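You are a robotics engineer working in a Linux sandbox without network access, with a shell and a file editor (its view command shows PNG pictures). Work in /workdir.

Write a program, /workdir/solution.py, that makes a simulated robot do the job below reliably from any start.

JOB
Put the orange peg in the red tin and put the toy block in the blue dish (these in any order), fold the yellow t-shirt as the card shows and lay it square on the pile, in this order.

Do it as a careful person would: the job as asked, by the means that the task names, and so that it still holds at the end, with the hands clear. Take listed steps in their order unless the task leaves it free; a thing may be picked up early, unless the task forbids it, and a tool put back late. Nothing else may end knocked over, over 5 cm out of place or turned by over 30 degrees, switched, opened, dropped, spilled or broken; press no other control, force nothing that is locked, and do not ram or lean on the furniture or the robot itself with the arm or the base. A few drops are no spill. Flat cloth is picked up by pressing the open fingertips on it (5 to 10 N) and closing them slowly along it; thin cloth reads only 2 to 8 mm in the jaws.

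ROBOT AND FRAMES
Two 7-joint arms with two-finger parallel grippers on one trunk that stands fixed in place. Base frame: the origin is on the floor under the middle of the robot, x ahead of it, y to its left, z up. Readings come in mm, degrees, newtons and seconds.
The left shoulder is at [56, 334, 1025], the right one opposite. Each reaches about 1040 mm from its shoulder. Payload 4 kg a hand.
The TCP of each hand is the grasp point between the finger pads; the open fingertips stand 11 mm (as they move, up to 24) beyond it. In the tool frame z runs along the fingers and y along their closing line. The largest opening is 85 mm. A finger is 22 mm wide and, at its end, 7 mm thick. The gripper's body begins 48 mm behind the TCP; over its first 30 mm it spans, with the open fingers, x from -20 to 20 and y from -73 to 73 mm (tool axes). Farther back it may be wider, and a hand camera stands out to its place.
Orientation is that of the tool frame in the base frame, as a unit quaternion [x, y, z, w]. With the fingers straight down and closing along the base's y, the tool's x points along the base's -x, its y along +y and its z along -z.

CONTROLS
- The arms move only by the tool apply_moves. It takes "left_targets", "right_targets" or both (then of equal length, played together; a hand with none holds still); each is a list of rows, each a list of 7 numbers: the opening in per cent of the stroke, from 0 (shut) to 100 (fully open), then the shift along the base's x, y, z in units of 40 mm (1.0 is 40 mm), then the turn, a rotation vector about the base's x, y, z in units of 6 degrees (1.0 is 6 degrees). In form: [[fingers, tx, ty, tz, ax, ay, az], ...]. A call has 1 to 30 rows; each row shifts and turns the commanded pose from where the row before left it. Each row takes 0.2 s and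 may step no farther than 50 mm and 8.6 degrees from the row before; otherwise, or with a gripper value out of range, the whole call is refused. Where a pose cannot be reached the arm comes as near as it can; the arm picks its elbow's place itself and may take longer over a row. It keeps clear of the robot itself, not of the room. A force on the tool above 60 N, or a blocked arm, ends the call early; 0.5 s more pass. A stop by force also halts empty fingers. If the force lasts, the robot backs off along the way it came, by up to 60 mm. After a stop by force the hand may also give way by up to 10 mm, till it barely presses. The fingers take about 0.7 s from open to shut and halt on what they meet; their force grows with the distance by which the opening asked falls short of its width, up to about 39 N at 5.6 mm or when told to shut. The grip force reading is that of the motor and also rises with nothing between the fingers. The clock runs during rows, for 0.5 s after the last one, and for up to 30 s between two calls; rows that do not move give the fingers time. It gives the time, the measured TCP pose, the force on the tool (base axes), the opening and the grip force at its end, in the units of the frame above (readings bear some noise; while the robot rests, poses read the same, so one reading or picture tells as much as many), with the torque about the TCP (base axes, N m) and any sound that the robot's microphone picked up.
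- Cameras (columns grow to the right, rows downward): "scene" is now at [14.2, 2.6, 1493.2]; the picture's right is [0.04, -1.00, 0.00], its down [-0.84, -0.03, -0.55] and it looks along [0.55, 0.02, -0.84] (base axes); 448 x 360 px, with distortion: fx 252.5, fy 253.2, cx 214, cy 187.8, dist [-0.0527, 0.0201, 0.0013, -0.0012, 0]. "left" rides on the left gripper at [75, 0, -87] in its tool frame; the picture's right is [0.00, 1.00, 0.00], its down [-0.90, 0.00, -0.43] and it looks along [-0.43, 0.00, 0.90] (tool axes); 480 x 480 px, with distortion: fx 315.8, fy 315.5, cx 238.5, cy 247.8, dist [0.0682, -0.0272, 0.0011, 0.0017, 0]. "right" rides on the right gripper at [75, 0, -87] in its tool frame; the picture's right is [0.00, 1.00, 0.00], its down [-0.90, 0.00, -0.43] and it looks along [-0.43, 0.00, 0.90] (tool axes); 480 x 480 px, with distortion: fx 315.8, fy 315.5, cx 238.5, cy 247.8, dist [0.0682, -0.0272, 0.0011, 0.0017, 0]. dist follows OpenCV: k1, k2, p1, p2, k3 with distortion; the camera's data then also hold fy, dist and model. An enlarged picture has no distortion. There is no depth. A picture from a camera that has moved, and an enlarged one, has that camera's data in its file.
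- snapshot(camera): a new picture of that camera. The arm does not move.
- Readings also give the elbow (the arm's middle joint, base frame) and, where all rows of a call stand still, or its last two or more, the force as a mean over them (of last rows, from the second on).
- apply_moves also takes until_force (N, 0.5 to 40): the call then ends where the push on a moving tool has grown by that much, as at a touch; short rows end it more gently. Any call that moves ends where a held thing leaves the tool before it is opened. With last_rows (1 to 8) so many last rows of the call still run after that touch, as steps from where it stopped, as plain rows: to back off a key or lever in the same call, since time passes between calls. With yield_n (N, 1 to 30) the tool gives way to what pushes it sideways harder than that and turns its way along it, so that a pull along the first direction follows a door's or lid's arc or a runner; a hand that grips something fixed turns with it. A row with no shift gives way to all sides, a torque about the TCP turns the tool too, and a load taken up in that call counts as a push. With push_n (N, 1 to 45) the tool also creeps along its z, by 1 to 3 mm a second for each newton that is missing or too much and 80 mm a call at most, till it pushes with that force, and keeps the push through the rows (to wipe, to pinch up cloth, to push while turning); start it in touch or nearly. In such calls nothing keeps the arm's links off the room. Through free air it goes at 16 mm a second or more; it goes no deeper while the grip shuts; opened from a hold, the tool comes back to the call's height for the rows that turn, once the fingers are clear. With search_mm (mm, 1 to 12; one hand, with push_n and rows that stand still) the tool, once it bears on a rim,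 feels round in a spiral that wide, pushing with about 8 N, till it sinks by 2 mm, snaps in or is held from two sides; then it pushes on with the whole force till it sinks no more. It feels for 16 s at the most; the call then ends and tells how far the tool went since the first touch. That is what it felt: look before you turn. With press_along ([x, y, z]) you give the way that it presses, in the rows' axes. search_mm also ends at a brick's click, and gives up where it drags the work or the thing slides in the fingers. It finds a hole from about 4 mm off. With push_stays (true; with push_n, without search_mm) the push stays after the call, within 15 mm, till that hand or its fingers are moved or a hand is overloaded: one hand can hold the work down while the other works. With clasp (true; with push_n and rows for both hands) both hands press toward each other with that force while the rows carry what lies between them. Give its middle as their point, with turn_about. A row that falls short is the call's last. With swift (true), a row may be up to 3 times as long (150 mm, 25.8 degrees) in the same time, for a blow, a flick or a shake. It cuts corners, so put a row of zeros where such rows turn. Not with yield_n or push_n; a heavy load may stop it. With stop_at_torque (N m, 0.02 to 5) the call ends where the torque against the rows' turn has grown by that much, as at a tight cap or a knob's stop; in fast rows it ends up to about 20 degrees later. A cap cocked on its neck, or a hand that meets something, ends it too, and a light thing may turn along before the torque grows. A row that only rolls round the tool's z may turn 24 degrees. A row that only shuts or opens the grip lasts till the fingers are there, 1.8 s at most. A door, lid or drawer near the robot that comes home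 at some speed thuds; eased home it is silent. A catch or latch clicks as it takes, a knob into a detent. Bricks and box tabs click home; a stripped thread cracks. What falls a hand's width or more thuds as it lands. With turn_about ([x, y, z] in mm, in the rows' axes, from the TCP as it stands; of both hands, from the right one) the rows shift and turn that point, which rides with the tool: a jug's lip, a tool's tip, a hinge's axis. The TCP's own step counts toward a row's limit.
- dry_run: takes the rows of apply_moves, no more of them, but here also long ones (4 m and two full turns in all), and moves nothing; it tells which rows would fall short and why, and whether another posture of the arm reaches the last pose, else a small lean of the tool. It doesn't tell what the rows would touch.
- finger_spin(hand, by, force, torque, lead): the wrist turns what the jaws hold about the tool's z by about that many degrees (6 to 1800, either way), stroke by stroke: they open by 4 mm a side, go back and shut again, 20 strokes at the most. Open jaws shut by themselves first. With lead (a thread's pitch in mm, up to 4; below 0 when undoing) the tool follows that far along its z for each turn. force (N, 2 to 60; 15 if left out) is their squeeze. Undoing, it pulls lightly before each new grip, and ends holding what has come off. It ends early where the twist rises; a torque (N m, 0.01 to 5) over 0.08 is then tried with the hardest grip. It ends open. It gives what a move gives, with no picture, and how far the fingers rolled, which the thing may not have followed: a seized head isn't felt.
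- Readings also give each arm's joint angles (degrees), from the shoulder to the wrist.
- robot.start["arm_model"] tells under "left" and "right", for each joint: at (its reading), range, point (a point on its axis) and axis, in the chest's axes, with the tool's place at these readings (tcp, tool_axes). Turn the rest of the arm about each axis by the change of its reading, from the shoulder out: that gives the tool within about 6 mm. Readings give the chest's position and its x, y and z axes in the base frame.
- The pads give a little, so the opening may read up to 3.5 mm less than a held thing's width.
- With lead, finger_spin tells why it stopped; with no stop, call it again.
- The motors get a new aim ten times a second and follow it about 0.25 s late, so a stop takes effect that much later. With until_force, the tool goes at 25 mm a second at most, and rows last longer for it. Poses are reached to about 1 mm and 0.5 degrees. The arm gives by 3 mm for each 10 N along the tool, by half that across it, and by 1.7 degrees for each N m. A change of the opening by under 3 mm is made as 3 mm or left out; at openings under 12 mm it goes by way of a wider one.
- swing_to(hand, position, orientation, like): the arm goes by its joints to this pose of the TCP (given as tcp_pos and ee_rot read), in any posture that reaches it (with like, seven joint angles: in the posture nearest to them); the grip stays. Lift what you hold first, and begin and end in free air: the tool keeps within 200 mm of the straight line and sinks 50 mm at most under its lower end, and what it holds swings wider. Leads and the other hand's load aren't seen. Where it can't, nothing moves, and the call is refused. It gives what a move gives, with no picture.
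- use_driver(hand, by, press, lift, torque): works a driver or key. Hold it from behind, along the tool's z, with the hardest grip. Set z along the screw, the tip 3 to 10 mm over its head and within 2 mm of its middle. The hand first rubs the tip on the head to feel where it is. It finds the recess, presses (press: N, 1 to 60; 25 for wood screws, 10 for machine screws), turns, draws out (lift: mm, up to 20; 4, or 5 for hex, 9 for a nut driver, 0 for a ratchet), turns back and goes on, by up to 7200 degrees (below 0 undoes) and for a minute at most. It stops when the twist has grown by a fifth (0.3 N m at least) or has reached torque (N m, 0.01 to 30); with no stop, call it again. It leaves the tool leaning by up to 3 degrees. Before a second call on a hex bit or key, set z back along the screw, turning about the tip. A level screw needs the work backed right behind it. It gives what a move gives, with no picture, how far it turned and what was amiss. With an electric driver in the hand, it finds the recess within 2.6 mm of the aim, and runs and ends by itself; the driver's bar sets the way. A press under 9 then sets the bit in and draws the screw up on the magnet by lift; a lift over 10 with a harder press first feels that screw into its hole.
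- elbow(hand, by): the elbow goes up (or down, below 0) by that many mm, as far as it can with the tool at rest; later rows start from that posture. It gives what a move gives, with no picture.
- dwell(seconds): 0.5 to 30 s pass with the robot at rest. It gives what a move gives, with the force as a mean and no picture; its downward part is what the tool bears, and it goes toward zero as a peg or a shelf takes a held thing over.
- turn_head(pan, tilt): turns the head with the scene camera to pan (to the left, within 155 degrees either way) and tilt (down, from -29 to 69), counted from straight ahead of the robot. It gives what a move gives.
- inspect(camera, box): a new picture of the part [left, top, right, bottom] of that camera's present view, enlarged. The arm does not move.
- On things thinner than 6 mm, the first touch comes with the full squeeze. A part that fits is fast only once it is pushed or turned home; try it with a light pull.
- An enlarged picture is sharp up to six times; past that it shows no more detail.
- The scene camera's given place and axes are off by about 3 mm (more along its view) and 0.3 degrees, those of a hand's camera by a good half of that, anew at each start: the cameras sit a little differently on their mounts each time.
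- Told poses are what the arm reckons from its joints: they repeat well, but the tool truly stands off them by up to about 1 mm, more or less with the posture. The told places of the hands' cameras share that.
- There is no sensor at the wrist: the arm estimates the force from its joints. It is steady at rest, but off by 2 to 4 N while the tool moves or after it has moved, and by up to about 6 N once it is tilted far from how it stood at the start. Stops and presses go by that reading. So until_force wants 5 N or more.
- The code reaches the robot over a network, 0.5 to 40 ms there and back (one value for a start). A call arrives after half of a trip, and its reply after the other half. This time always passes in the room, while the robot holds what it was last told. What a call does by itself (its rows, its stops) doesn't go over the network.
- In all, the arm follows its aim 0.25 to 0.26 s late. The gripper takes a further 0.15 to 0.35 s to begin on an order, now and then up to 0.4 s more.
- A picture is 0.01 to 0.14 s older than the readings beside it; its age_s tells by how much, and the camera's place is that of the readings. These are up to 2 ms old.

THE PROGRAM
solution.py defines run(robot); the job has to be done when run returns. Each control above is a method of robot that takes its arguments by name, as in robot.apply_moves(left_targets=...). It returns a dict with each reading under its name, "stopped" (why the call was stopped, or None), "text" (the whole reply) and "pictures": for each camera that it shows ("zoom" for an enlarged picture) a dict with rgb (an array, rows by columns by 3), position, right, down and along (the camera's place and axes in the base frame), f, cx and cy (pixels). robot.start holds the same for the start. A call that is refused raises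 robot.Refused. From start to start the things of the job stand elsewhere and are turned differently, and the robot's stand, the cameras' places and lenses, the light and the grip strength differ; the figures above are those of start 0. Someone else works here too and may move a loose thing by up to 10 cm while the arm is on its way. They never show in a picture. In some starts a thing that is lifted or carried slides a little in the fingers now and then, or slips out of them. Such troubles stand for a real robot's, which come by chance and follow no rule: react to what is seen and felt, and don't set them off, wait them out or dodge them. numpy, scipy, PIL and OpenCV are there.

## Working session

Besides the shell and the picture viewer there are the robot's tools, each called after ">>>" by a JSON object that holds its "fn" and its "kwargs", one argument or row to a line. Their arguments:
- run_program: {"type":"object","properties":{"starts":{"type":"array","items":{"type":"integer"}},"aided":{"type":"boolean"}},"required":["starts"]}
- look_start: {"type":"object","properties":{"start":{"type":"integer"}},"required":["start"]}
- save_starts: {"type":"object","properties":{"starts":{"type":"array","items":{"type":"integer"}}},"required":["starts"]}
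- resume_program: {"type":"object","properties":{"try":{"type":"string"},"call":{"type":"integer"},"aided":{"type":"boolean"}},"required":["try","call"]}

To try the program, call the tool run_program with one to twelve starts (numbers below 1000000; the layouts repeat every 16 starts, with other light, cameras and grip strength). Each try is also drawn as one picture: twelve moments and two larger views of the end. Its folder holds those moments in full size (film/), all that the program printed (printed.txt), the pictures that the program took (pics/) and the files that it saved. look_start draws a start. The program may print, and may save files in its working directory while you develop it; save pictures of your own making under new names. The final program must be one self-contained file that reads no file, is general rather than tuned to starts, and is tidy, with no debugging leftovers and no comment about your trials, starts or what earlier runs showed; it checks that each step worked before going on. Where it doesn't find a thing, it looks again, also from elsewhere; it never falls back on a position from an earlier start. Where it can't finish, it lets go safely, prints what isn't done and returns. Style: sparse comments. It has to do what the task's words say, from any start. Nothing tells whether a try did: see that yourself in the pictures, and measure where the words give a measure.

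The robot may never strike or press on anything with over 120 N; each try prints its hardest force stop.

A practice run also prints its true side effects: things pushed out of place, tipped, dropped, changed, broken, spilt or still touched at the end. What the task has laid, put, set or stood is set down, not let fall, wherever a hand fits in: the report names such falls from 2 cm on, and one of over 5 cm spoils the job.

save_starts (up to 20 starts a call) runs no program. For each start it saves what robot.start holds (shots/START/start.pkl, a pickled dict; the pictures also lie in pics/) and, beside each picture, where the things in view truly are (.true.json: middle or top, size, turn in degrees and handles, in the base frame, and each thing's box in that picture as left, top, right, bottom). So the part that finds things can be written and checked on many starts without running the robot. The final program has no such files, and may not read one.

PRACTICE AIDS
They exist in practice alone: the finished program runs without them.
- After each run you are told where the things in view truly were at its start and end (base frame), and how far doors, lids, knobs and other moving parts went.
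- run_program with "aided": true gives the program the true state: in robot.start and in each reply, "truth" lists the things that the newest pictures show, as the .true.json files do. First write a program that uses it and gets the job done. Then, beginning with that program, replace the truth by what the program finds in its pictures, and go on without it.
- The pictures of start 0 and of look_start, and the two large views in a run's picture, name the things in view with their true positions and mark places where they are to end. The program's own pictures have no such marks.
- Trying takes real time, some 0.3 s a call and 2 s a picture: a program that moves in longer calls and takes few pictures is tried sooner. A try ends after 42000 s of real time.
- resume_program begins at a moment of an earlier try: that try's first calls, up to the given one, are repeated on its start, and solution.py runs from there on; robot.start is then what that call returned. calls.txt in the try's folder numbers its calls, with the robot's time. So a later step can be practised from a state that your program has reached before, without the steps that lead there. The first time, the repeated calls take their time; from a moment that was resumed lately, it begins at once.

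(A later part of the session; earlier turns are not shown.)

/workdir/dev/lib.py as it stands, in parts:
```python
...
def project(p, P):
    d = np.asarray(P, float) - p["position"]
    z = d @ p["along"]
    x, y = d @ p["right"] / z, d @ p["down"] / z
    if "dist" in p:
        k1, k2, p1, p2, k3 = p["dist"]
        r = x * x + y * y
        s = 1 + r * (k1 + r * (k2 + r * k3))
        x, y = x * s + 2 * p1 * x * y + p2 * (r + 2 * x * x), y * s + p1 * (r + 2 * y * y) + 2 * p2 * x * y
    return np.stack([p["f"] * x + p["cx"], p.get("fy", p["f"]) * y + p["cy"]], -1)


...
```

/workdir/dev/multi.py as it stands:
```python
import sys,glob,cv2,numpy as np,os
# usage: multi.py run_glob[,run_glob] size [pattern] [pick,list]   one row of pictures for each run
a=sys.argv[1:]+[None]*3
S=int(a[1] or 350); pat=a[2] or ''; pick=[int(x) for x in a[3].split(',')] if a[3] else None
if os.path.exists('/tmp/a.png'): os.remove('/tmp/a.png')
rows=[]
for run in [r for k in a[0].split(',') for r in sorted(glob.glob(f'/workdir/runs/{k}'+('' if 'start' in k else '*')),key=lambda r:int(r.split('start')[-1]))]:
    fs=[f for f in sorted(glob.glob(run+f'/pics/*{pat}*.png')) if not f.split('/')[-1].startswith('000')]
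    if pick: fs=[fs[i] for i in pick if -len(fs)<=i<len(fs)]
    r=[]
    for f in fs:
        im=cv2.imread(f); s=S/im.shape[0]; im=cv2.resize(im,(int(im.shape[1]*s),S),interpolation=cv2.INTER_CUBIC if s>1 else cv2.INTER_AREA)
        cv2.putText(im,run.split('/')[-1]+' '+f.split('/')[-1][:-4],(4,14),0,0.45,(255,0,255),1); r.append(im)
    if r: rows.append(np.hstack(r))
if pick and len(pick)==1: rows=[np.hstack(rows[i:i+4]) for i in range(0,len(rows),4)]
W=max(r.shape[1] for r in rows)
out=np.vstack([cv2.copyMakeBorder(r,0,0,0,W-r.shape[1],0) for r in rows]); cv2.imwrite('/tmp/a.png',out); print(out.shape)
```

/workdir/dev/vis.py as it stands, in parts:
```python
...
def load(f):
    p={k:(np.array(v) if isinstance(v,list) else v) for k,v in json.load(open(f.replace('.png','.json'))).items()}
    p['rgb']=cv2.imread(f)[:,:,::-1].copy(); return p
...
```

>>> {"fn": "run_program", "kwargs": {
  "starts": [1,17,33,49,65,81]
}}

```text
start 1: the program ran to its end; ended at 82 s after 50 calls; force stops 0; side effects: none; picture: runs/011_start1/film.png
truly, at the start (base frame, mm): orange peg middle [466.0, 226.0, 748.0], turned 7.0 degrees; red tin top [501.0, 402.0, 744.0], turned -116.0 degrees; toy block middle [700.0, -307.0, 756.0], turned -131.0 degrees; blue dish top [695.0, -420.0, 744.0], turned -90.0 degrees; yellow t-shirt middle [625.0, -10.0, 742.0], its own corners (two of the hem, then the upper outer ends) [[420.0, 141.0, 742.0], [420.0, -161.0, 743.0], [726.0, -240.0, 743.0], [726.0, 220.0, 743.0]], the middle of its top edge [805.0, -10.0, 742.0], 100% lying open; folded green t-shirt middle [531.0, -380.0, 791.0], turned -90.0 degrees; folded cream t-shirt middle [532.0, -375.0, 770.0], turned -89.0 degrees; folded blue t-shirt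 middle [527.0, -381.0, 750.0], turned -91.0 degrees; red tin middle [501.0, 402.0, 760.0], turned -116.0 degrees; blue dish middle [695.0, -420.0, 750.0], turned -90.0 degrees
truly, at the end (base frame, mm): orange peg middle [466.0, 226.0, 748.0], turned 7.0 degrees; red tin top [501.0, 402.0, 744.0], turned -116.0 degrees; toy block middle [700.0, -307.0, 756.0], turned -131.0 degrees; blue dish top [695.0, -420.0, 744.0], turned -90.0 degrees; yellow t-shirt middle [622.0, -12.0, 748.0], its own corners (two of the hem, then the upper outer ends) [[415.0, 51.0, 747.0], [456.0, -129.0, 758.0], [728.0, 24.0, 764.0], [717.0, -64.0, 748.0]], the middle of its top edge [801.0, -12.0, 742.0], 54% lying open; folded green t-shirt middle [531.0, -380.0, 791.0], turned -90.0 degrees; folded cream t-shirt middle [532.0, -375.0, 770.0], turned -89.0 degrees; folded blue t-shirt middle [527.0, -381.0, 750.0], turned -91.0 degrees; red tin middle [501.0, 402.0, 760.0], turned -116.0 degrees; blue dish middle [695.0, -420.0, 750.0], turned -90.0 degrees

start 17: the program ran to its end; ended at 80 s after 50 calls; force stops 0; side effects: none; picture: runs/011_start17/film.png
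truly, at the start (base frame, mm): orange peg middle [466.0, 226.0, 748.0], turned 7.0 degrees; red tin top [501.0, 402.0, 744.0], turned -116.0 degrees; toy block middle [700.0, -307.0, 756.0], turned -131.0 degrees; blue dish top [695.0, -420.0, 744.0], turned -90.0 degrees; yellow t-shirt middle [625.0, -10.0, 742.0], its own corners (two of the hem, then the upper outer ends) [[420.0, 141.0, 742.0], [420.0, -161.0, 743.0], [726.0, -240.0, 743.0], [726.0, 220.0, 743.0]], the middle of its top edge [805.0, -10.0, 742.0], 100% lying open; red tin middle [501.0, 402.0, 760.0], turned -116.0 degrees; folded green t-shirt middle [531.0, -380.0, 791.0], turned -90.0 degrees; folded cream t-shirt middle [532.0, -375.0, 770.0], turned -89.0 degrees; folded blue t-shirt middle [527.0, -381.0, 750.0], turned -91.0 degrees
truly, at the end (base frame, mm): orange peg middle [466.0, 226.0, 748.0], turned 7.0 degrees; red tin top [501.0, 402.0, 744.0], turned -116.0 degrees; toy block middle [700.0, -307.0, 756.0], turned -131.0 degrees; blue dish top [695.0, -420.0, 744.0], turned -90.0 degrees; yellow t-shirt middle [624.0, -38.0, 744.0], its own corners (two of the hem, then the upper outer ends) [[417.0, 43.0, 747.0], [420.0, -160.0, 743.0], [726.0, -240.0, 743.0], [712.0, -70.0, 756.0]], the middle of its top edge [804.0, -9.0, 742.0], 81% lying open; folded green t-shirt middle [531.0, -380.0, 791.0], turned -90.0 degrees; folded cream t-shirt middle [532.0, -375.0, 770.0], turned -89.0 degrees; folded blue t-shirt middle [527.0, -381.0, 750.0], turned -91.0 degrees; red tin middle [501.0, 402.0, 760.0], turned -116.0 degrees; blue dish middle [695.0, -420.0, 750.0], turned -90.0 degrees

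start 33: the program ran to its end; ended at 83 s after 50 calls; force stops 0; side effects: none; picture: runs/011_start33/film.png
truly, at the start (base frame, mm): orange peg middle [466.0, 226.0, 748.0], turned 7.0 degrees; red tin top [501.0, 402.0, 744.0], turned -116.0 degrees; toy block middle [700.0, -307.0, 756.0], turned -131.0 degrees; blue dish top [695.0, -420.0, 744.0], turned -90.0 degrees; yellow t-shirt middle [625.0, -10.0, 742.0], its own corners (two of the hem, then the upper outer ends) [[420.0, 141.0, 742.0], [420.0, -161.0, 743.0], [726.0, -240.0, 743.0], [726.0, 220.0, 743.0]], the middle of its top edge [805.0, -10.0, 742.0], 100% lying open; folded green t-shirt middle [530.0, -380.0, 791.0], turned -90.0 degrees; folded cream t-shirt middle [532.0, -375.0, 770.0], turned -89.0 degrees; folded blue t-shirt middle [527.0, -381.0, 750.0], turned -91.0 degrees; red tin middle [501.0, 402.0, 760.0], turned -116.0 degrees; blue dish middle [695.0, -420.0, 750.0], turned -90.0 degrees
truly, at the end (base frame, mm): orange peg middle [466.0, 226.0, 748.0], turned 7.0 degrees; red tin top [501.0, 402.0, 744.0], turned -116.0 degrees; toy block middle [700.0, -307.0, 756.0], turned -131.0 degrees; blue dish top [695.0, -420.0, 744.0], turned -90.0 degrees; yellow t-shirt middle [622.0, -37.0, 745.0], its own corners (two of the hem, then the upper outer ends) [[452.0, 120.0, 748.0], [422.0, -161.0, 742.0], [727.0, -240.0, 742.0], [717.0, -62.0, 757.0]], the middle of its top edge [802.0, -8.0, 742.0], 82% lying open; folded green t-shirt middle [530.0, -380.0, 791.0], turned -90.0 degrees; folded cream t-shirt middle [532.0, -375.0, 770.0], turned -89.0 degrees; folded blue t-shirt middle [527.0, -381.0, 750.0], turned -91.0 degrees; red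 tin middle [501.0, 402.0, 760.0], turned -116.0 degrees; blue dish middle [695.0, -420.0, 750.0], turned -90.0 degrees

start 49: the program ran to its end; ended at 86 s after 50 calls; force stops 0; side effects: none; picture: runs/011_start49/film.png
truly, at the start (base frame, mm): orange peg middle [466.0, 226.0, 748.0], turned 7.0 degrees; red tin top [501.0, 402.0, 744.0], turned -116.0 degrees; toy block middle [700.0, -307.0, 756.0], turned -131.0 degrees; blue dish top [695.0, -420.0, 744.0], turned -90.0 degrees; yellow t-shirt middle [625.0, -10.0, 742.0], its own corners (two of the hem, then the upper outer ends) [[420.0, 141.0, 742.0], [420.0, -161.0, 743.0], [726.0, -240.0, 743.0], [726.0, 220.0, 743.0]], the middle of its top edge [805.0, -10.0, 742.0], 100% lying open; folded green t-shirt middle [530.0, -380.0, 791.0], turned -90.0 degrees; folded cream t-shirt middle [532.0, -375.0, 770.0], turned -89.0 degrees; red tin middle [501.0, 402.0, 760.0], turned -116.0 degrees; folded blue t-shirt middle [527.0, -381.0, 750.0], turned -91.0 degrees; blue dish middle [695.0, -420.0, 750.0], turned -90.0 degrees
truly, at the end (base frame, mm): orange peg middle [466.0, 226.0, 748.0], turned 7.0 degrees; red tin top [501.0, 402.0, 744.0], turned -116.0 degrees; toy block middle [700.0, -307.0, 756.0], turned -131.0 degrees; blue dish top [695.0, -420.0, 744.0], turned -90.0 degrees; yellow t-shirt middle [627.0, 1.0, 745.0], its own corners (two of the hem, then the upper outer ends) [[422.0, 131.0, 742.0], [447.0, -167.0, 744.0], [729.0, -116.0, 747.0], [726.0, 216.0, 742.0]], the middle of its top edge [805.0, -14.0, 742.0], 85% lying open; folded green t-shirt middle [530.0, -380.0, 791.0], turned -90.0 degrees; folded cream t-shirt middle [532.0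, -375.0, 770.0], turned -89.0 degrees; folded blue t-shirt middle [527.0, -381.0, 750.0], turned -91.0 degrees; red tin middle [501.0, 402.0, 760.0], turned -116.0 degrees; blue dish middle [695.0, -420.0, 750.0], turned -90.0 degrees

start 65: the program ran to its end; ended at 91 s after 50 calls; force stops 0; side effects: none; picture: runs/011_start65/film.png
truly, at the start (base frame, mm): orange peg middle [466.0, 226.0, 748.0], turned 7.0 degrees; red tin top [501.0, 402.0, 744.0], turned -116.0 degrees; toy block middle [700.0, -307.0, 756.0], turned -131.0 degrees; blue dish top [695.0, -420.0, 744.0], turned -90.0 degrees; yellow t-shirt middle [625.0, -10.0, 742.0], its own corners (two of the hem, then the upper outer ends) [[420.0, 141.0, 742.0], [420.0, -161.0, 743.0], [726.0, -240.0, 743.0], [726.0, 220.0, 743.0]], the middle of its top edge [805.0, -10.0, 742.0], 100% lying open; folded green t-shirt middle [531.0, -380.0, 791.0], turned -90.0 degrees; folded cream t-shirt middle [532.0, -375.0, 770.0], turned -89.0 degrees; folded blue t-shirt middle [527.0, -381.0, 750.0], turned -91.0 degrees; blue dish middle [695.0, -420.0, 750.0], turned -90.0 degrees; red tin middle [501.0, 402.0, 760.0], turned -116.0 degrees
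truly, at the end (base frame, mm): orange peg middle [466.0, 226.0, 748.0], turned 7.0 degrees; red tin top [501.0, 402.0, 744.0], turned -116.0 degrees; toy block middle [700.0, -307.0, 756.0], turned -131.0 degrees; blue dish top [695.0, -420.0, 744.0], turned -90.0 degrees; yellow t-shirt middle [623.0, -5.0, 746.0], its own corners (two of the hem, then the upper outer ends) [[430.0, 56.0, 763.0], [422.0, -97.0, 759.0], [707.0, 7.0, 756.0], [724.0, 101.0, 746.0]], the middle of its top edge [803.0, -9.0, 742.0], 65% lying open; folded green t-shirt middle [531.0, -380.0, 791.0], turned -90.0 degrees; folded cream t-shirt middle [532.0, -375.0, 770.0], turned -89.0 degrees; folded blue t-shirt middle [527.0, -381.0, 750.0], turned -91.0 degrees; red tin middle [501.0, 402.0, 760.0], turned -116.0 degrees; blue dish middle [695.0, -420.0, 750.0], turned -90.0 degrees

start 81: the program ran to its end; ended at 84 s after 50 calls; force stops 0; side effects: none; picture: runs/011_start81/film.png
truly, at the start (base frame, mm): orange peg middle [466.0, 226.0, 748.0], turned 7.0 degrees; red tin top [501.0, 402.0, 744.0], turned -116.0 degrees; toy block middle [700.0, -307.0, 756.0], turned -131.0 degrees; blue dish top [695.0, -420.0, 744.0], turned -90.0 degrees; yellow t-shirt middle [625.0, -10.0, 742.0], its own corners (two of the hem, then the upper outer ends) [[420.0, 141.0, 742.0], [420.0, -161.0, 743.0], [726.0, -240.0, 743.0], [726.0, 220.0, 743.0]], the middle of its top edge [805.0, -10.0, 742.0], 100% lying open; folded green t-shirt middle [531.0, -380.0, 791.0], turned -90.0 degrees; folded cream t-shirt middle [532.0, -375.0, 770.0], turned -89.0 degrees; red tin middle [501.0, 402.0, 760.0], turned -116.0 degrees; folded blue t-shirt middle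 [527.0, -381.0, 750.0], turned -91.0 degrees; blue dish middle [695.0, -420.0, 750.0], turned -90.0 degrees
truly, at the end (base frame, mm): orange peg middle [466.0, 226.0, 748.0], turned 7.0 degrees; red tin top [501.0, 402.0, 744.0], turned -116.0 degrees; toy block middle [700.0, -307.0, 756.0], turned -131.0 degrees; blue dish top [695.0, -420.0, 744.0], turned -90.0 degrees; yellow t-shirt middle [619.0, -22.0, 745.0], its own corners (two of the hem, then the upper outer ends) [[419.0, 69.0, 752.0], [424.0, -49.0, 759.0], [695.0, -228.0, 743.0], [693.0, -30.0, 755.0]], the middle of its top edge [800.0, -11.0, 742.0], 76% lying open; folded green t-shirt middle [531.0, -380.0, 791.0], turned -90.0 degrees; folded cream t-shirt middle [532.0, -375.0, 770.0], turned -89.0 degrees; folded blue t-shirt middle [527.0, -381.0, 750.0], turned -91.0 degrees; red tin middle [501.0, 402.0, 760.0], turned -116.0 degrees; blue dish middle [695.0, -420.0, 750.0], turned -90.0 degrees
```

```bash
cd /workdir; for r in 1 17 33 49 65 81; do echo $r $(grep shut runs/011_start$r/log.txt | sed 's/.*| l .*w\([0-9.]*\) | r .*w\([0-9.]*\)/\1,\2/'); done; cat runs/011_start17/log.txt; python3 dev/multi.py 011 380 zoom -1; cp /tmp/a.png /tmp/b.png;  python3 dev/multi.py 011_start1,011_start17,011_start65,011_start81 250 left
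```

```text
1 4.0,85.2 0.0,85.2 24.8,2.5 24.8,0.0
17 3.6,85.1 0.0,85.1 13.9,0.0 13.9,0.0
33 3.5,85.1 0.0,85.1 14.1,0.0 14.1,0.0
49 0.0,85.1 0.0,85.1 14.0,2.5 14.0,0.0
65 2.8,85.2 1.6,85.2 30.4,3.6 30.4,0.0
81 4.0,85.1 0.0,85.1 14.1,0.0 14.1,3.2
down t=13.7 rt=24  | l [683, 194, 766] F[0, 0, 3] w20.1 | r [450, -481, 1000] F[1, 0, 1] w85.1
shut t=15.1 rt=51  | l [689, 186, 766] F[-1, 2, 6] w3.6 | r [450, -481, 1000] F[1, 0, 2] w85.1
over t=19.8 rt=130  | l [689, -27, 777] F[1, 0, 1] w2.6 | r [450, -481, 1000] F[2, 0, 2] w85.1
down t=31.4 rt=173  | l [434, 139, 769] F[0, 1, 0] w20.1 | r [450, -481, 1000] F[2, 0, 2] w85.1
shut t=32.8 rt=174  | l [435, 129, 766] F[1, 1, 1] w0.0 | r [450, -481, 1000] F[2, 0, 2] w85.1
over t=35.7 rt=182  | l [435, 30, 776] F[0, 2, 1] w0.0 | r [450, -481, 1000] F[2, 0, 2] w85.1
down t=52.1 rt=230  | l [450, 479, 999] F[0, 0, -1] w13.9 | r [685, -211, 772] F[1, -1, 3] w24.1
shut t=53.6 rt=241  | l [450, 479, 999] F[0, 0, -1] w13.9 | r [690, -200, 771] F[-1, -1, 4] w0.0
over t=58.1 rt=251  | l [450, 479, 1000] F[1, 0, -2] w13.9 | r [690, 2, 779] F[0, 0, 1] w0.0
down t=69.4 rt=282  | l [450, 479, 999] F[0, 1, -1] w13.9 | r [434, -155, 772] F[1, 0, 3] w24.4
shut t=70.7 rt=293  | l [450, 479, 999] F[0, 1, -1] w13.9 | r [434, -143, 771] F[1, -2, 3] w0.0
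over t=73.7 rt=299  | l [450, 479, 1000] F[0, 1, -1] w13.9 | r [434, -56, 777] F[1, -1, 3] w0.0
(760, 1900, 3)
(1000, 1500, 3)
```

View /tmp/b.png

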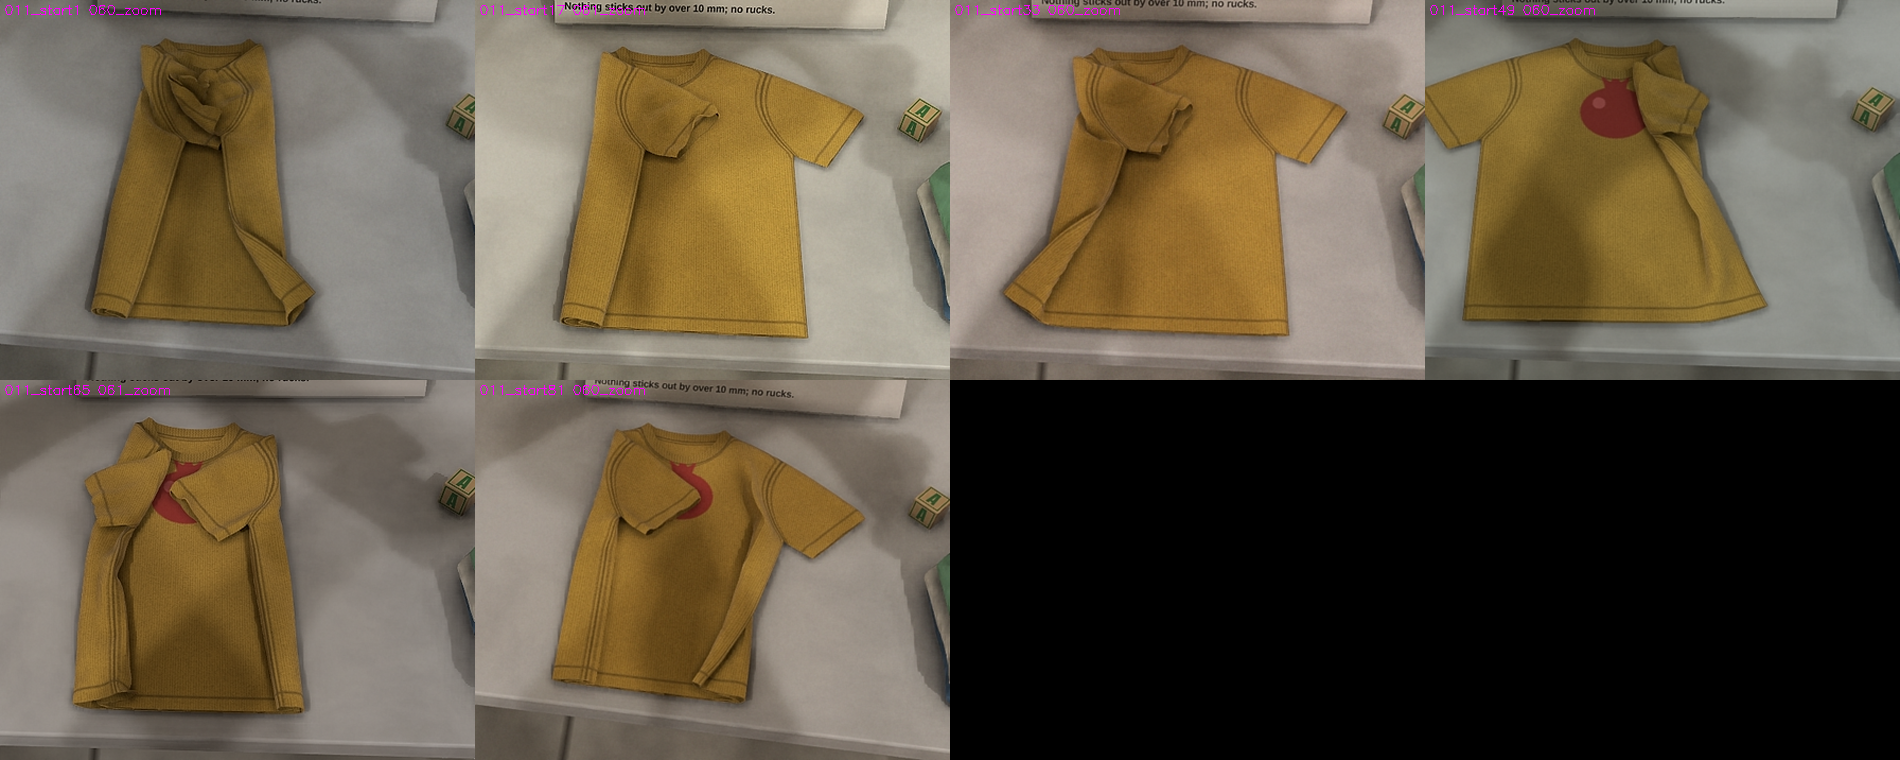

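View /tmp/a.png

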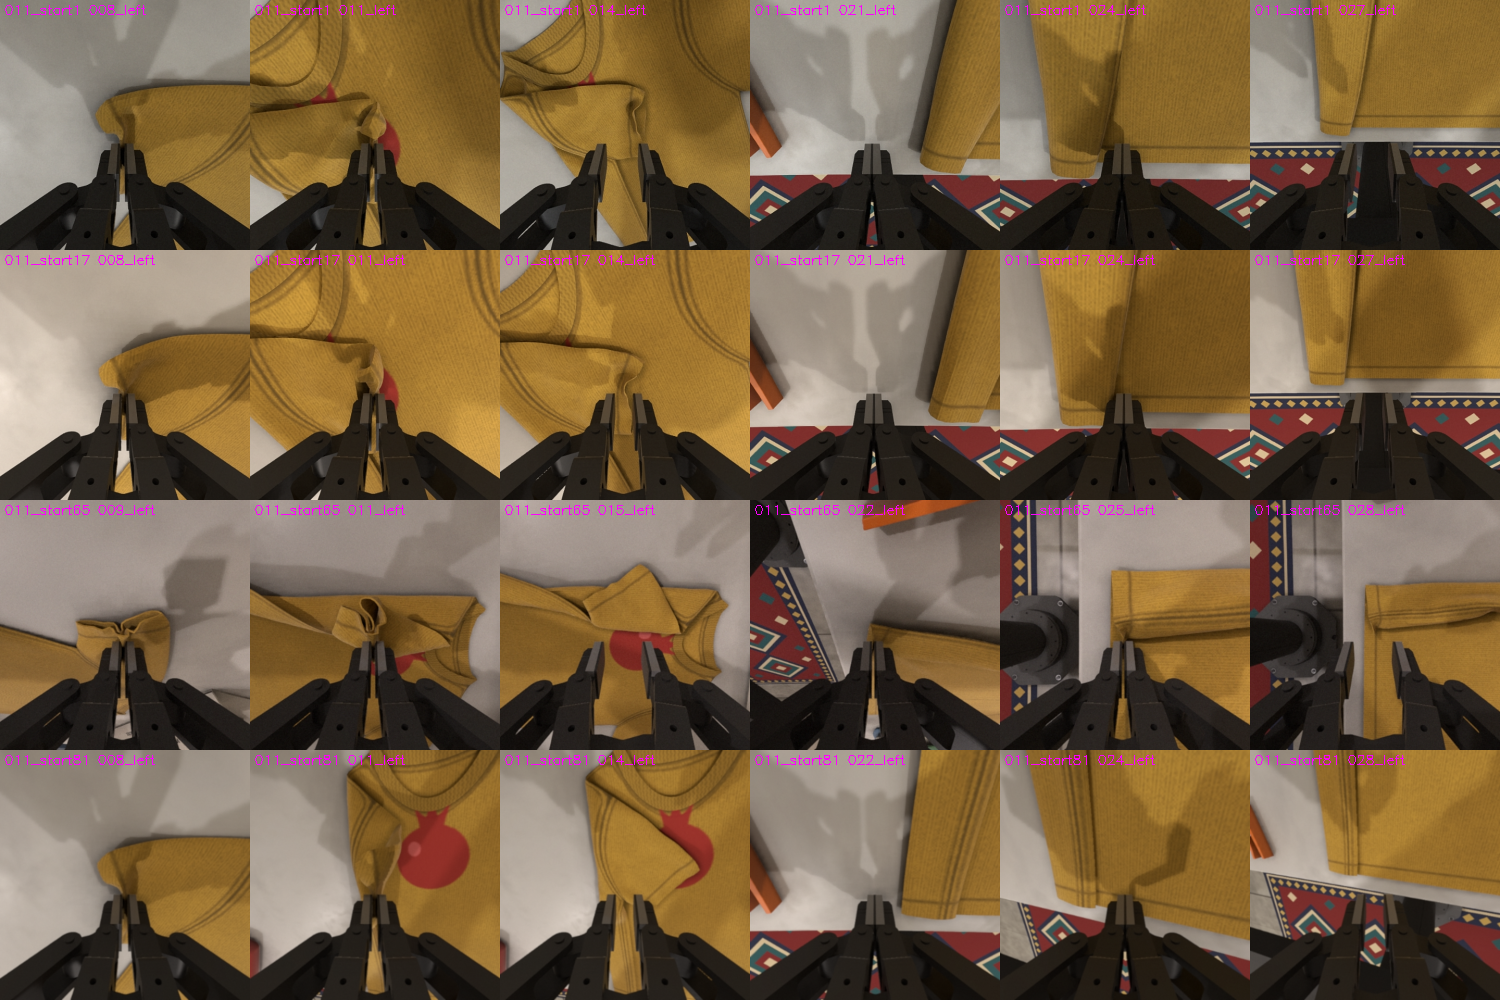

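```bash
mkdir -p /workdir/parts; cd /workdir; cat > parts/a.py <<'E'
"""Put the peg in the tin and the block in the dish, then fold the t-shirt on to the pile."""
from dataclasses import dataclass, replace

import cv2
import numpy as np
from scipy import ndimage, optimize
from scipy.spatial.transform import Rotation

SIDE = {"left": 1, "right": -1}
X, Y, Z = np.eye(3)
TABLE = 740.0
CLOTH = TABLE + 3
FINGERTIP = np.array([0, 0, 24.0])
MM_PER_PERCENT = 0.85


class Trouble(Exception):
    """A step that could not be done."""


# Geometry

def unit(v):
    return np.asarray(v, float) / np.linalg.norm(v)


def level(p, z=0.0):
    return np.array([p[0], p[1], z], float)


def across(v):
    return np.cross(Z, v)


def heading(degrees):
    return np.array([np.cos(np.radians(degrees)), np.sin(np.radians(degrees)), 0])


def bearing(v):
    return np.degrees(np.arctan2(v[1], v[0]))


def turn(axis, degrees):
    return Rotation.from_rotvec(unit(axis) * degrees, degrees=True)


def attitude(facing, lean=0.0, tilt=0.0, toward=X):
    """Fingers down with the camera on the `facing` side, swung that way by lean and `toward` by tilt."""
    facing = unit(level(facing))
    down = Rotation.from_matrix(np.stack([facing, np.cross(-Z, facing), -Z], 1))
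    return turn(np.cross(-Z, toward), tilt) * turn(np.cross(-Z, facing), lean) * down


def stretch(hand, tip, rot):
    """Distance from the shoulder to the wrist with the fingertips at tip."""
    return np.linalg.norm(tip - rot.apply([0, 0, 334]) - [56, 334 * SIDE[hand], 1025])


def least_lean(hand, tip, facing, least=0, tilt=0.0, toward=X):
    """The smallest lean with which the hand gets to tip."""
    leans = np.arange(least, 66.0)
    spans = np.array([stretch(hand, tip, attitude(facing, a, tilt, toward)) for a in leans])
    return leans[np.argmax(spans < 708)] if spans.min() < 708 else leans[spans.argmin()]


# Motion

class Rig:
    """The robot, moved by waypoints of its fingertips."""

    def __init__(self, robot):
        self.robot = robot
        self.now = robot.start
        self.gap = {hand: min(85.0, self.width(hand)) for hand in SIDE}
        self.scene = None

    def rot(self, hand):
        return Rotation.from_quat(self.now[hand + "_ee_rot"])

    def tip(self, hand):
        return self.now[hand + "_tcp_pos"] + self.rot(hand).apply(FINGERTIP)

    def width(self, hand):
        return self.now[hand + "_gripper_width"]

    def force(self, hand):
        return np.array(self.now[hand + "_ft_force"])

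    def send(self, rows, **options):
        """rows: hand -> [(opening in mm, shift, turn in degrees)]. True if they all ran."""
        targets = {hand + "_targets": [[float(min(100, gap / MM_PER_PERCENT)), *map(float, shift / 40),
                                        *map(float, spin / 6)] for gap, shift, spin in own]
                   for hand, own in rows.items()}
        self.now = self.robot.apply_moves(**targets, **options)
        self.gap.update({hand: own[-1][0] for hand, own in rows.items()})
        return not self.now["stopped"] and "out of reach" not in self.now["text"]

    def move(self, paths, step=45.0, **options):
        """paths: hand -> equally many (tip, rotation or None). True if the hands got there."""
        rows = {hand: [] for hand in paths}
        at = {hand: (self.tip(hand), self.rot(hand)) for hand in paths}
        for goals in zip(*paths.values()):
            legs = {}
            for hand, (tip, rot) in zip(paths, goals):
                tip0, rot0 = at[hand]
                rot = rot0 if rot is None else rot
                shift = tip - rot.apply(FINGERTIP) - tip0 + rot0.apply(FINGERTIP)
                legs[hand] = shift, (rot * rot0.inv()).as_rotvec(degrees=True)
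                at[hand] = tip, rot
            n = max(int(max(np.linalg.norm(shift) / step, np.linalg.norm(spin) / 8)) + 1
                    for shift, spin in legs.values())
            for hand, (shift, spin) in legs.items():
                rows[hand] += [(self.gap[hand], shift / n, spin / n)] * n
        count = len(next(iter(rows.values())))
        return all(self.send({hand: own[i:i + 30] for hand, own in rows.items()}, **options)
                   for i in range(0, count, 30))

    def go(self, paths, step=45.0):
        """Like move, for moves that have to arrive."""
        if not self.move(paths, step):
            if max(np.linalg.norm(self.tip(hand) - path[-1][0]) for hand, path in paths.items()) > 8:
                raise Trouble("an arm could not make its move")

    def shift(self, shifts, step=45.0, **options):
        return self.move({hand: [(self.tip(hand) + by, None)] for hand, by in shifts.items()}, step, **options)

    def jaws(self, gaps, rows=1, **options):
        return self.send({hand: [(gap, np.zeros(3), np.zeros(3))] * rows for hand, gap in gaps.items()}, **options)

    def travel(self, goals, height=TABLE + 140):
        """Through free air to hand -> (tip, rotation), the camera turning by way of the far side."""
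        paths = {}
        for hand, (tip, rot) in goals.items():
            here = self.tip(hand)
            start, end = level(here, max(here[2], height)), level(tip, max(tip[2], height))
            first, last = (bearing(r.apply(X)) for r in (self.rot(hand), rot))
            half = (rot * self.rot(hand).inv()).as_rotvec() / 2
            middle = Rotation.from_rotvec(half) * self.rot(hand)
            if abs(first - last) > 150:
                middle = attitude(heading((first + last) / 2))
            paths[hand] = [(within_reach(hand, start, self.rot(hand)), None),
                           (within_reach(hand, (start + end) / 2, middle), middle),
                           (within_reach(hand, end, rot), rot), (tip, rot)]
        self.go(paths)

    def park(self, *hands):
        goals = {hand: rest_pose(hand) for hand in hands or SIDE}
        goals = {hand: pose for hand, pose in goals.items() if np.linalg.norm(self.tip(hand) - pose[0]) > 15}
        if goals:
            self.travel(goals)

    def unwind(self, hand):
        """To the resting place in the usual posture, whatever the wrist's present turn."""
        tip, rot = rest_pose(hand)
        self.shift({hand: Z * max(0, tip[2] - self.tip(hand)[2])})
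        self.now = self.robot.swing_to(hand=hand, position=(tip - rot.apply(FINGERTIP)).tolist(),
                                       orientation=rot.as_quat().tolist(), like=[0, 35, -20, 90, 10, 65, -10])

    def snapshot(self, camera):
        return self.robot.snapshot(camera=camera)["pictures"][camera]

    def survey(self, middle, half):
        """An enlarged scene picture of a square of the table."""
        corners = [level(middle, z) + [dx, dy, 0] for dx in (-half, half) for dy in (-half, half)
                   for z in (TABLE, TABLE + 60)]
        pixels = project(self.scene, np.array(corners))
        size = self.scene["rgb"].shape[1::-1]
        box = np.r_[np.clip(pixels.min(0), 0, size), np.clip(pixels.max(0) + 1, 0, size)]
        return self.robot.inspect(camera="scene", box=[int(v) for v in box])["pictures"]["zoom"]


def rest_pose(hand):
    return np.array([430, 560 * SIDE[hand], TABLE + 230]), attitude(X)


def within_reach(hand, tip, rot):
    """tip, drawn level toward or away from the shoulder as far as the arm needs."""
    for _ in range(40):
        span = stretch(hand, tip, rot)
        if 290 < span < 712:
            break
        out = unit(level(tip - rot.apply([0, 0, 334]) - [56, 334 * SIDE[hand], 0]))
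        tip = tip + out * (5 if span <= 290 else -5)
    return tip

E
cat > parts/b.py <<'E'

# Seeing

# Log ratios (red/green, green/blue) against the white of the table.
COLOURS = {"table": [(0, 0)], "shirt": [(0.24, 0.81), (0.28, 1.1)], "red": [(0.93, 0.11), (1.3, 0.2)],
           "orange": [(0.58, 0.55), (0.75, 0.85)], "green": [(-0.32, 0.2)], "blue": [(-0.42, -0.32), (-0.8, -0.43)],
           "wood": [(0.1, 0.3)], "letter": [(-0.3, 0.55)]}


def project(picture, points):
    d = points - np.asarray(picture["position"])
    depth = np.maximum(d @ picture["along"], 1)
    x, y = d @ picture["right"] / depth, d @ picture["down"] / depth
    if "dist" in picture:
        k1, k2, p1, p2, k3 = picture["dist"]
        r = x * x + y * y
        s = 1 + np.minimum(r, 2.5) * (k1 + np.minimum(r, 2.5) * (k2 + np.minimum(r, 2.5) * k3))
        x, y = x * s + 2 * p1 * x * y + p2 * (r + 2 * x * x), y * s + p1 * (r + 2 * y * y) + 2 * p2 * x * y
    return np.stack([picture["f"] * x + picture["cx"], picture.get("fy", picture["f"]) * y + picture["cy"]], -1)


def chroma(rgb):
    log = np.log(rgb.astype(np.float32) + 3)
    return log[..., :2] - log[..., 1:]


def white_of(picture):
    """The chroma of the bright, pale parts of a picture."""
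    rgb = cv2.blur(picture["rgb"], (5, 5)).reshape(-1, 3)
    tint, light = chroma(rgb), rgb.mean(1)
    pale = (np.linalg.norm(tint - (0.03, 0.07), axis=1) < 0.2) & (light > 60) & (rgb.max(1) < 250)
    if pale.mean() < 0.02:
        return np.array([0.03, 0.07])
    return np.median(tint[pale & (light >= np.median(light[pale]))], axis=0)


class Plan:
    """A picture as seen from straight above at height z, a millimetre to the cell, sorted by colour."""

    def __init__(self, picture, middle, half, z=CLOTH):
        self.corner, self.z = np.round(middle[:2]) - half, z
        cells = np.moveaxis(np.indices((2 * half + 1,) * 2), 0, -1)
        pixels = project(picture, self.place(cells)).astype(np.float32)
        self.seen = ((pixels >= 1) & (pixels <= np.array(picture["rgb"].shape[1::-1]) - 2)).all(-1)
        self.rgb = cv2.remap(cv2.GaussianBlur(picture["rgb"], (0, 0), 0.8), pixels, None, cv2.INTER_LINEAR)
        self.tint = chroma(self.rgb) - white_of(picture)
        far = [np.min([np.linalg.norm(self.tint - c, axis=-1) for c in shades], 0) for shades in COLOURS.values()]
        self.dark = self.rgb.max(-1) < 45
        self.label = np.where(self.seen & ~self.dark, np.argmin(far, 0), -1)

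    def place(self, cells):
        return np.concatenate([cells + self.corner, np.full(cells.shape[:-1] + (1,), self.z)], -1)

    def points(self, mask):
        return self.place(np.argwhere(mask))

    def sample(self, grid, points):
        return ndimage.map_coordinates(grid.astype(np.float32), np.moveaxis(points[..., :2] - self.corner, -1, 0),
                                       order=1)

    def mask(self, *names):
        return np.isin(self.label, [list(COLOURS).index(name) for name in names])

    def shirt(self):
        """The yellow shirt with its print."""
        found = blobs(self.mask("shirt"), 2)
        if not found:
            return np.zeros_like(self.seen)
        return ndimage.binary_fill_holes(morph(found[0], cv2.MORPH_CLOSE, 4))


def morph(mask, operation, radius):
    disc = cv2.getStructuringElement(cv2.MORPH_ELLIPSE, (2 * radius + 1,) * 2)
    return cv2.morphologyEx(mask.astype(np.uint8), operation, disc) > 0


def blobs(mask, radius):
    """The parts of a mask that are thicker than a disc, the largest first."""
    labels, count = ndimage.label(morph(mask, cv2.MORPH_OPEN, radius))
    areas = np.bincount(labels.ravel(), minlength=count + 1)[1:]
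    return [labels == i + 1 for i in np.argsort(-areas)[:12] if areas[i] > 150]


@dataclass
class Box:
    middle: np.ndarray
    axis: np.ndarray
    length: float
    width: float

    def corners(self):
        return np.array([self.middle + i * self.length / 2 * self.axis + j * self.width / 2 * across(self.axis)
                         for i, j in ((1, 1), (1, -1), (-1, -1), (-1, 1))])

    def distance(self, points):
        d = np.abs((points - self.middle) @ np.stack([self.axis, across(self.axis)], 1))
        return np.linalg.norm(np.maximum(d - (self.length / 2, self.width / 2), 0), axis=-1)

    def along(self, direction):
        """The same box, with the side nearest to a direction as its axis."""
        quarters = int(round((bearing(direction) - bearing(self.axis)) / 90))
        sizes = (self.width, self.length) if quarters % 2 else (self.length, self.width)
        return Box(self.middle, heading(bearing(self.axis) + 90 * quarters), *sizes)


def box_round(points):
    middle, (a, b), angle = cv2.minAreaRect(points[:, :2].astype(np.float32))
    return Box(level(middle, points[0, 2]), heading(angle if a >= b else angle + 90), max(a, b), min(a, b))


@dataclass
class Kind:
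    """What a thing looks like: its colours, its height and the limits of its outline."""
    name: str
    colours: tuple
    height: float
    lengths: tuple
    widths: tuple


PEG = Kind("orange peg", ("orange",), 17, (55, 115), (12, 55))
BLOCK = Kind("toy block", ("wood", "letter"), 32, (24, 75), (22, 60))
TIN = Kind("red tin", ("red",), 40, (95, 200), (90, 180))
DISH = Kind("blue dish", ("blue",), 20, (75, 150), (65, 130))


def find(kind, picture, middle, half, floor=TABLE):
    """The outline of a thing in a picture, or None."""
    plan = Plan(picture, middle, half, floor + kind.height / 2)
    mask = plan.mask(*kind.colours)
    if kind is BLOCK:
        mask &= ~morph(morph(plan.mask("green"), cv2.MORPH_OPEN, 8), cv2.MORPH_DILATE, 3)
        mask &= ~morph(morph(plan.mask("shirt"), cv2.MORPH_OPEN, 8), cv2.MORPH_DILATE, 3)
        mask = morph(morph(mask, cv2.MORPH_OPEN, 1), cv2.MORPH_CLOSE, 3)
    shirt, found = plan.shirt(), []
    for blob in blobs(mask, 8 if kind is BLOCK else 4):
        box = box_round(plan.points(blob))
        filled = ndimage.binary_fill_holes(blob).sum() / (box.length * box.width)
        fits = kind.lengths[0] < box.length < kind.lengths[1] and kind.widths[0] < box.width < kind.widths[1]
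        lettered = kind is not BLOCK or plan.mask("letter", "green")[blob].mean() > 0.02
        if fits and lettered and filled > 0.5 and shirt[blob].mean() < 0.5:
            found.append(box)
    return min(found, key=lambda box: np.linalg.norm(level(box.middle - middle)), default=None)


def find_pile(picture, middle, half, z):
    """The top of the pile, if it lies at height z."""
    plan = Plan(picture, middle, half, z)
    for blob in blobs(morph(plan.mask("green"), cv2.MORPH_CLOSE, 3), 8):
        box = box_round(plan.points(blob)).along(X)
        if min(box.length, box.width) > 120:
            return box
    return None


def table_edge(picture, inside):
    """How far ahead the table begins, given a point near its front."""
    plan = Plan(picture, inside, 250, TABLE)
    light = np.log(plan.rgb.astype(np.float32) + 10)
    change = np.abs(ndimage.gaussian_filter1d(light, 1.5, axis=0, order=1)).sum(-1)
    profile = np.percentile(change, 30, axis=1)[150:245]
    peaks = np.flatnonzero((profile == ndimage.maximum_filter1d(profile, 7)) & (profile > 0.3 * profile.max()))
    return plan.corner[0] + 150 + peaks[-1]


# Half of a t-shirt's outline: from the hem along the shirt, and out from its middle.
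HEM_CORNER, ARMPIT, CUFF_LOW, CUFF_TOP, SHOULDER, COLLAR, NECK = OUTLINE = np.array(
    [(0, 151), (236, 151), (225, 186), (306, 230), (364, 123), (399, 50), (385, 25)], float)


@dataclass
class Shirt:
    hem: np.ndarray
    axis: np.ndarray
    scale: np.ndarray
    match: float = 0.0
    face_up: bool = False

    def at(self, point, side=1):
        """A point of the outline; side is 1 on the robot's left."""
        u, v = np.asarray(point) * self.scale
        return self.hem + u * self.axis + v * self.out(side)

    def out(self, side):
        return across(self.axis) * np.sign(self.axis[0]) * side

    def outline(self):
        return np.array([self.at(p) for p in OUTLINE] + [self.at(p, -1) for p in OUTLINE[::-1]])


def fit_shirt(plan):
    """The pose of the spread shirt, or None."""
    mask = plan.shirt()
    if mask.sum() < 40000:
        return None
    centre = plan.points(mask).mean(0)

    def placed(p):
        axis = heading(p[2])
        return Shirt(centre + [p[0], p[1], 0] - 200 * axis, axis, 1 + np.array(p[3:]) / 200)

    def misfit(p):
        drawn = np.zeros(mask.shape, np.uint8)
        cv2.fillPoly(drawn, [np.int32((placed(p).outline()[:, :2] - plan.corner)[:, ::-1] * 16)], 1, shift=4)
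        return np.count_nonzero(drawn ^ mask) / np.count_nonzero(mask)

    guess = np.array(min(([0, 0, a, 0, 0] for a in range(0, 360, 10)), key=misfit), float)
    best = optimize.minimize(misfit, guess, method="Nelder-Mead", options={
        "initial_simplex": guess + np.r_[np.zeros((1, 5)), 6 * np.eye(5)], "xatol": 0.2, "fatol": 1e-3})
    return replace(placed(best.x), match=1 - best.fun, face_up=(plan.mask("red") & mask).sum() > 800)


def edge_offset(plan, mask, point, out, reach=30, half=10):
    """How far beyond point, along out, the cloth ends; None if its edge isn't in sight."""
    steps = np.arange(-reach, reach + 1.0)
    grid = point + steps[:, None, None] * out + np.arange(-half, half + 1.0)[:, None] * across(out)
    cloth = plan.sample(mask, grid) > 0.5
    clear = plan.sample(plan.seen & ~plan.dark, grid) > 0.5
    ends = [np.flatnonzero(line)[-1] for line in cloth.T if line.any()]
    ends = [steps[i] + 0.5 for i in ends if i < len(steps) - 4 and clear[i + 4].mean() > 0.5]
    return float(np.median(ends)) if len(ends) > half else None

E
cat > dev/t1.py <<'E'
import sys,pickle,json,time
exec(open('/workdir/parts/a.py').read()+open('/workdir/parts/b.py').read())
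for i in list(range(16))+[17,33,49,65,81,97]:
    s=pickle.load(open(f'/workdir/shots/{i}/start.pkl','rb')); p=s['pictures']['scene']
    T={t['name']:t for t in json.load(open(f'/workdir/shots/{i}/pics/000_scene.true.json'))['things'] if 'centre' in t}
    t0=time.time()
    sh=fit_shirt(Plan(p,np.array([620,40,0]),380))
    y=T['yellow t-shirt']; oc=np.array(y['own_corners'])
    o=f"{i} hem {np.round(sh.hem[:2]-oc[:2,:2].mean(0))} yaw {(bearing(sh.axis)-bearing(np.array(y['neck'])-oc[:2].mean(0))+180)%360-180:.1f} sc {np.round(sh.scale,2)} m {sh.match:.2f} {int(sh.face_up)} edge {table_edge(p,sh.hem):.0f}"
    for k in (PEG,BLOCK,TIN,DISH):
        b=find(k,p,np.array([630,300 if k in(PEG,TIN) else -300,0]),300)
        o+=f" {k.name[-4:]} "+('None' if b is None else (str(np.int32(b.middle[:2]-T[k.name]['centre'][:2])) if k.name in T else '?'))
    b=find_pile(p,np.array([550,-350,0]),250,801)
    o+=' pile '+('None' if b is None else f"{np.int32(b.middle[:2]-T['folded green t-shirt']['centre'][:2])} {b.length:.0f}x{b.width:.0f}")
    print(o,f'{time.time()-t0:.1f}s')
E
python3 dev/t1.py
```

```text
0 hem [14.  3.] yaw 0.2 sc [0.96 0.96] m 0.97 1 edge 401  peg [10  5] lock None  tin [12  9] dish ? pile [-2  8] 189x171 1.5s
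1 hem [ 8. -3.] yaw 0.4 sc [0.97 0.97] m 0.97 1 edge 397  peg [8 0] lock None  tin [8 1] dish [12 -6] pile [-7  4] 191x174 1.4s
2 hem [6. 1.] yaw -0.1 sc [0.95 0.94] m 0.97 1 edge 392  peg None lock None  tin [1 4] dish [3 3] pile [-13   9] 188x170 1.4s
3 hem [6. 0.] yaw 0.2 sc [0.94 0.95] m 0.97 1 edge 432  peg [ 0 -1] lock None  tin [2 0] dish [3 1] pile [-14   9] 187x170 1.3s
4 hem [3. 8.] yaw 0.3 sc [0.95 0.95] m 0.97 1 edge 389  peg None lock None  tin [-1 14] dish ? pile [-14  16] 187x171 1.4s
5 hem [2. 2.] yaw 0.6 sc [0.95 0.96] m 0.97 1 edge 388  peg [-7 -1] lock None  tin [-1  7] dish [0 3] pile [-15  11] 188x170 1.4s
6 hem [13.  3.] yaw 0.6 sc [0.95 0.95] m 0.97 1 edge 397  peg None lock None  tin [10  8] dish [16  1] pile [-1  9] 189x173 1.3s
7 hem [ 7. -1.] yaw 0.5 sc [0.95 0.95] m 0.97 1 edge 394  peg None lock None  tin [4 1] dish [10 -3] pile [-8  5] 189x173 1.4s
8 hem [8. 1.] yaw -0.1 sc [0.95 0.95] m 0.97 1 edge 393  peg None lock None  tin [7 6] dish ? pile [-11   4] 192x173 1.3s
9 hem [ 3. -6.] yaw 0.0 sc [0.94 0.95] m 0.97 1 edge 387  peg None lock None  tin [ 0 -3] dish ? pile [-16   0] 190x172 1.4s
10 hem [11.  0.] yaw 0.4 sc [0.96 0.96] m 0.95 1 edge 397  peg [1 2] lock None  tin [9 6] dish [13 -2] pile [-5  6] 190x174 1.4s
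11 hem [8. 3.] yaw 0.2 sc [0.95 0.96] m 0.97 1 edge 393  peg [3 3] lock None  tin [8 7] dish [-3  1] pile [-14  10] 183x171 1.5s
12 hem [13.  2.] yaw -0.4 sc [0.97 0.98] m 0.97 1 edge 398  peg [7 3] lock None  tin [15  8] dish ? pile [-6  2] 189x177 1.4s
13 hem [13.  2.] yaw 0.2 sc [0.96 0.96] m 0.97 1 edge 401  peg None lock None  tin [13  5] dish [16 -1] pile [-4  6] 189x171 1.3s
14 hem [16. -2.] yaw -0.0 sc [0.97 0.96] m 0.98 1 edge 400  peg [11 -1] lock None  tin [17  2] dish [14 -5] pile [-3  3] 190x170 1.3s
15 hem [ 5. -3.] yaw -0.3 sc [0.95 0.95] m 0.97 1 edge 391  peg [-3 -4] lock None  tin [0 0] dish [ 5 -3] pile [-12   4] 188x171 1.3s
17 hem [ 7. 12.] yaw -0.5 sc [0.95 0.95] m 0.97 1 edge 421  peg None lock None  tin [ 7 14] dish ? pile [-16  18] 188x170 1.2s
33 hem [6. 7.] yaw 0.4 sc [0.95 0.95] m 0.97 1 edge 390  peg None lock None  tin [ 4 10] dish [11  5] pile [-10  13] 190x171 1.3s
49 hem [14.  5.] yaw 0.3 sc [0.95 0.94] m 0.97 1 edge 398  peg None lock None  tin [10  9] dish [17  2] pile [-2 11] 190x171 1.5s
65 hem [8. 1.] yaw 0.0 sc [0.96 0.96] m 0.98 1 edge 396  peg [5 1] lock None  tin [8 0] dish [ 9 -1] pile [-10   9] 188x172 1.5s
81 hem [10.  5.] yaw 0.5 sc [0.94 0.94] m 0.97 1 edge 424  peg None lock None  tin [3 4] dish [11  6] pile [-7 14] 187x171 1.5s
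97 hem [5. 5.] yaw 0.2 sc [0.96 0.96] m 0.97 1 edge 391  peg None lock None  tin [4 7] dish [-6 -7] pile [-11  12] 190x171 1.6s
```

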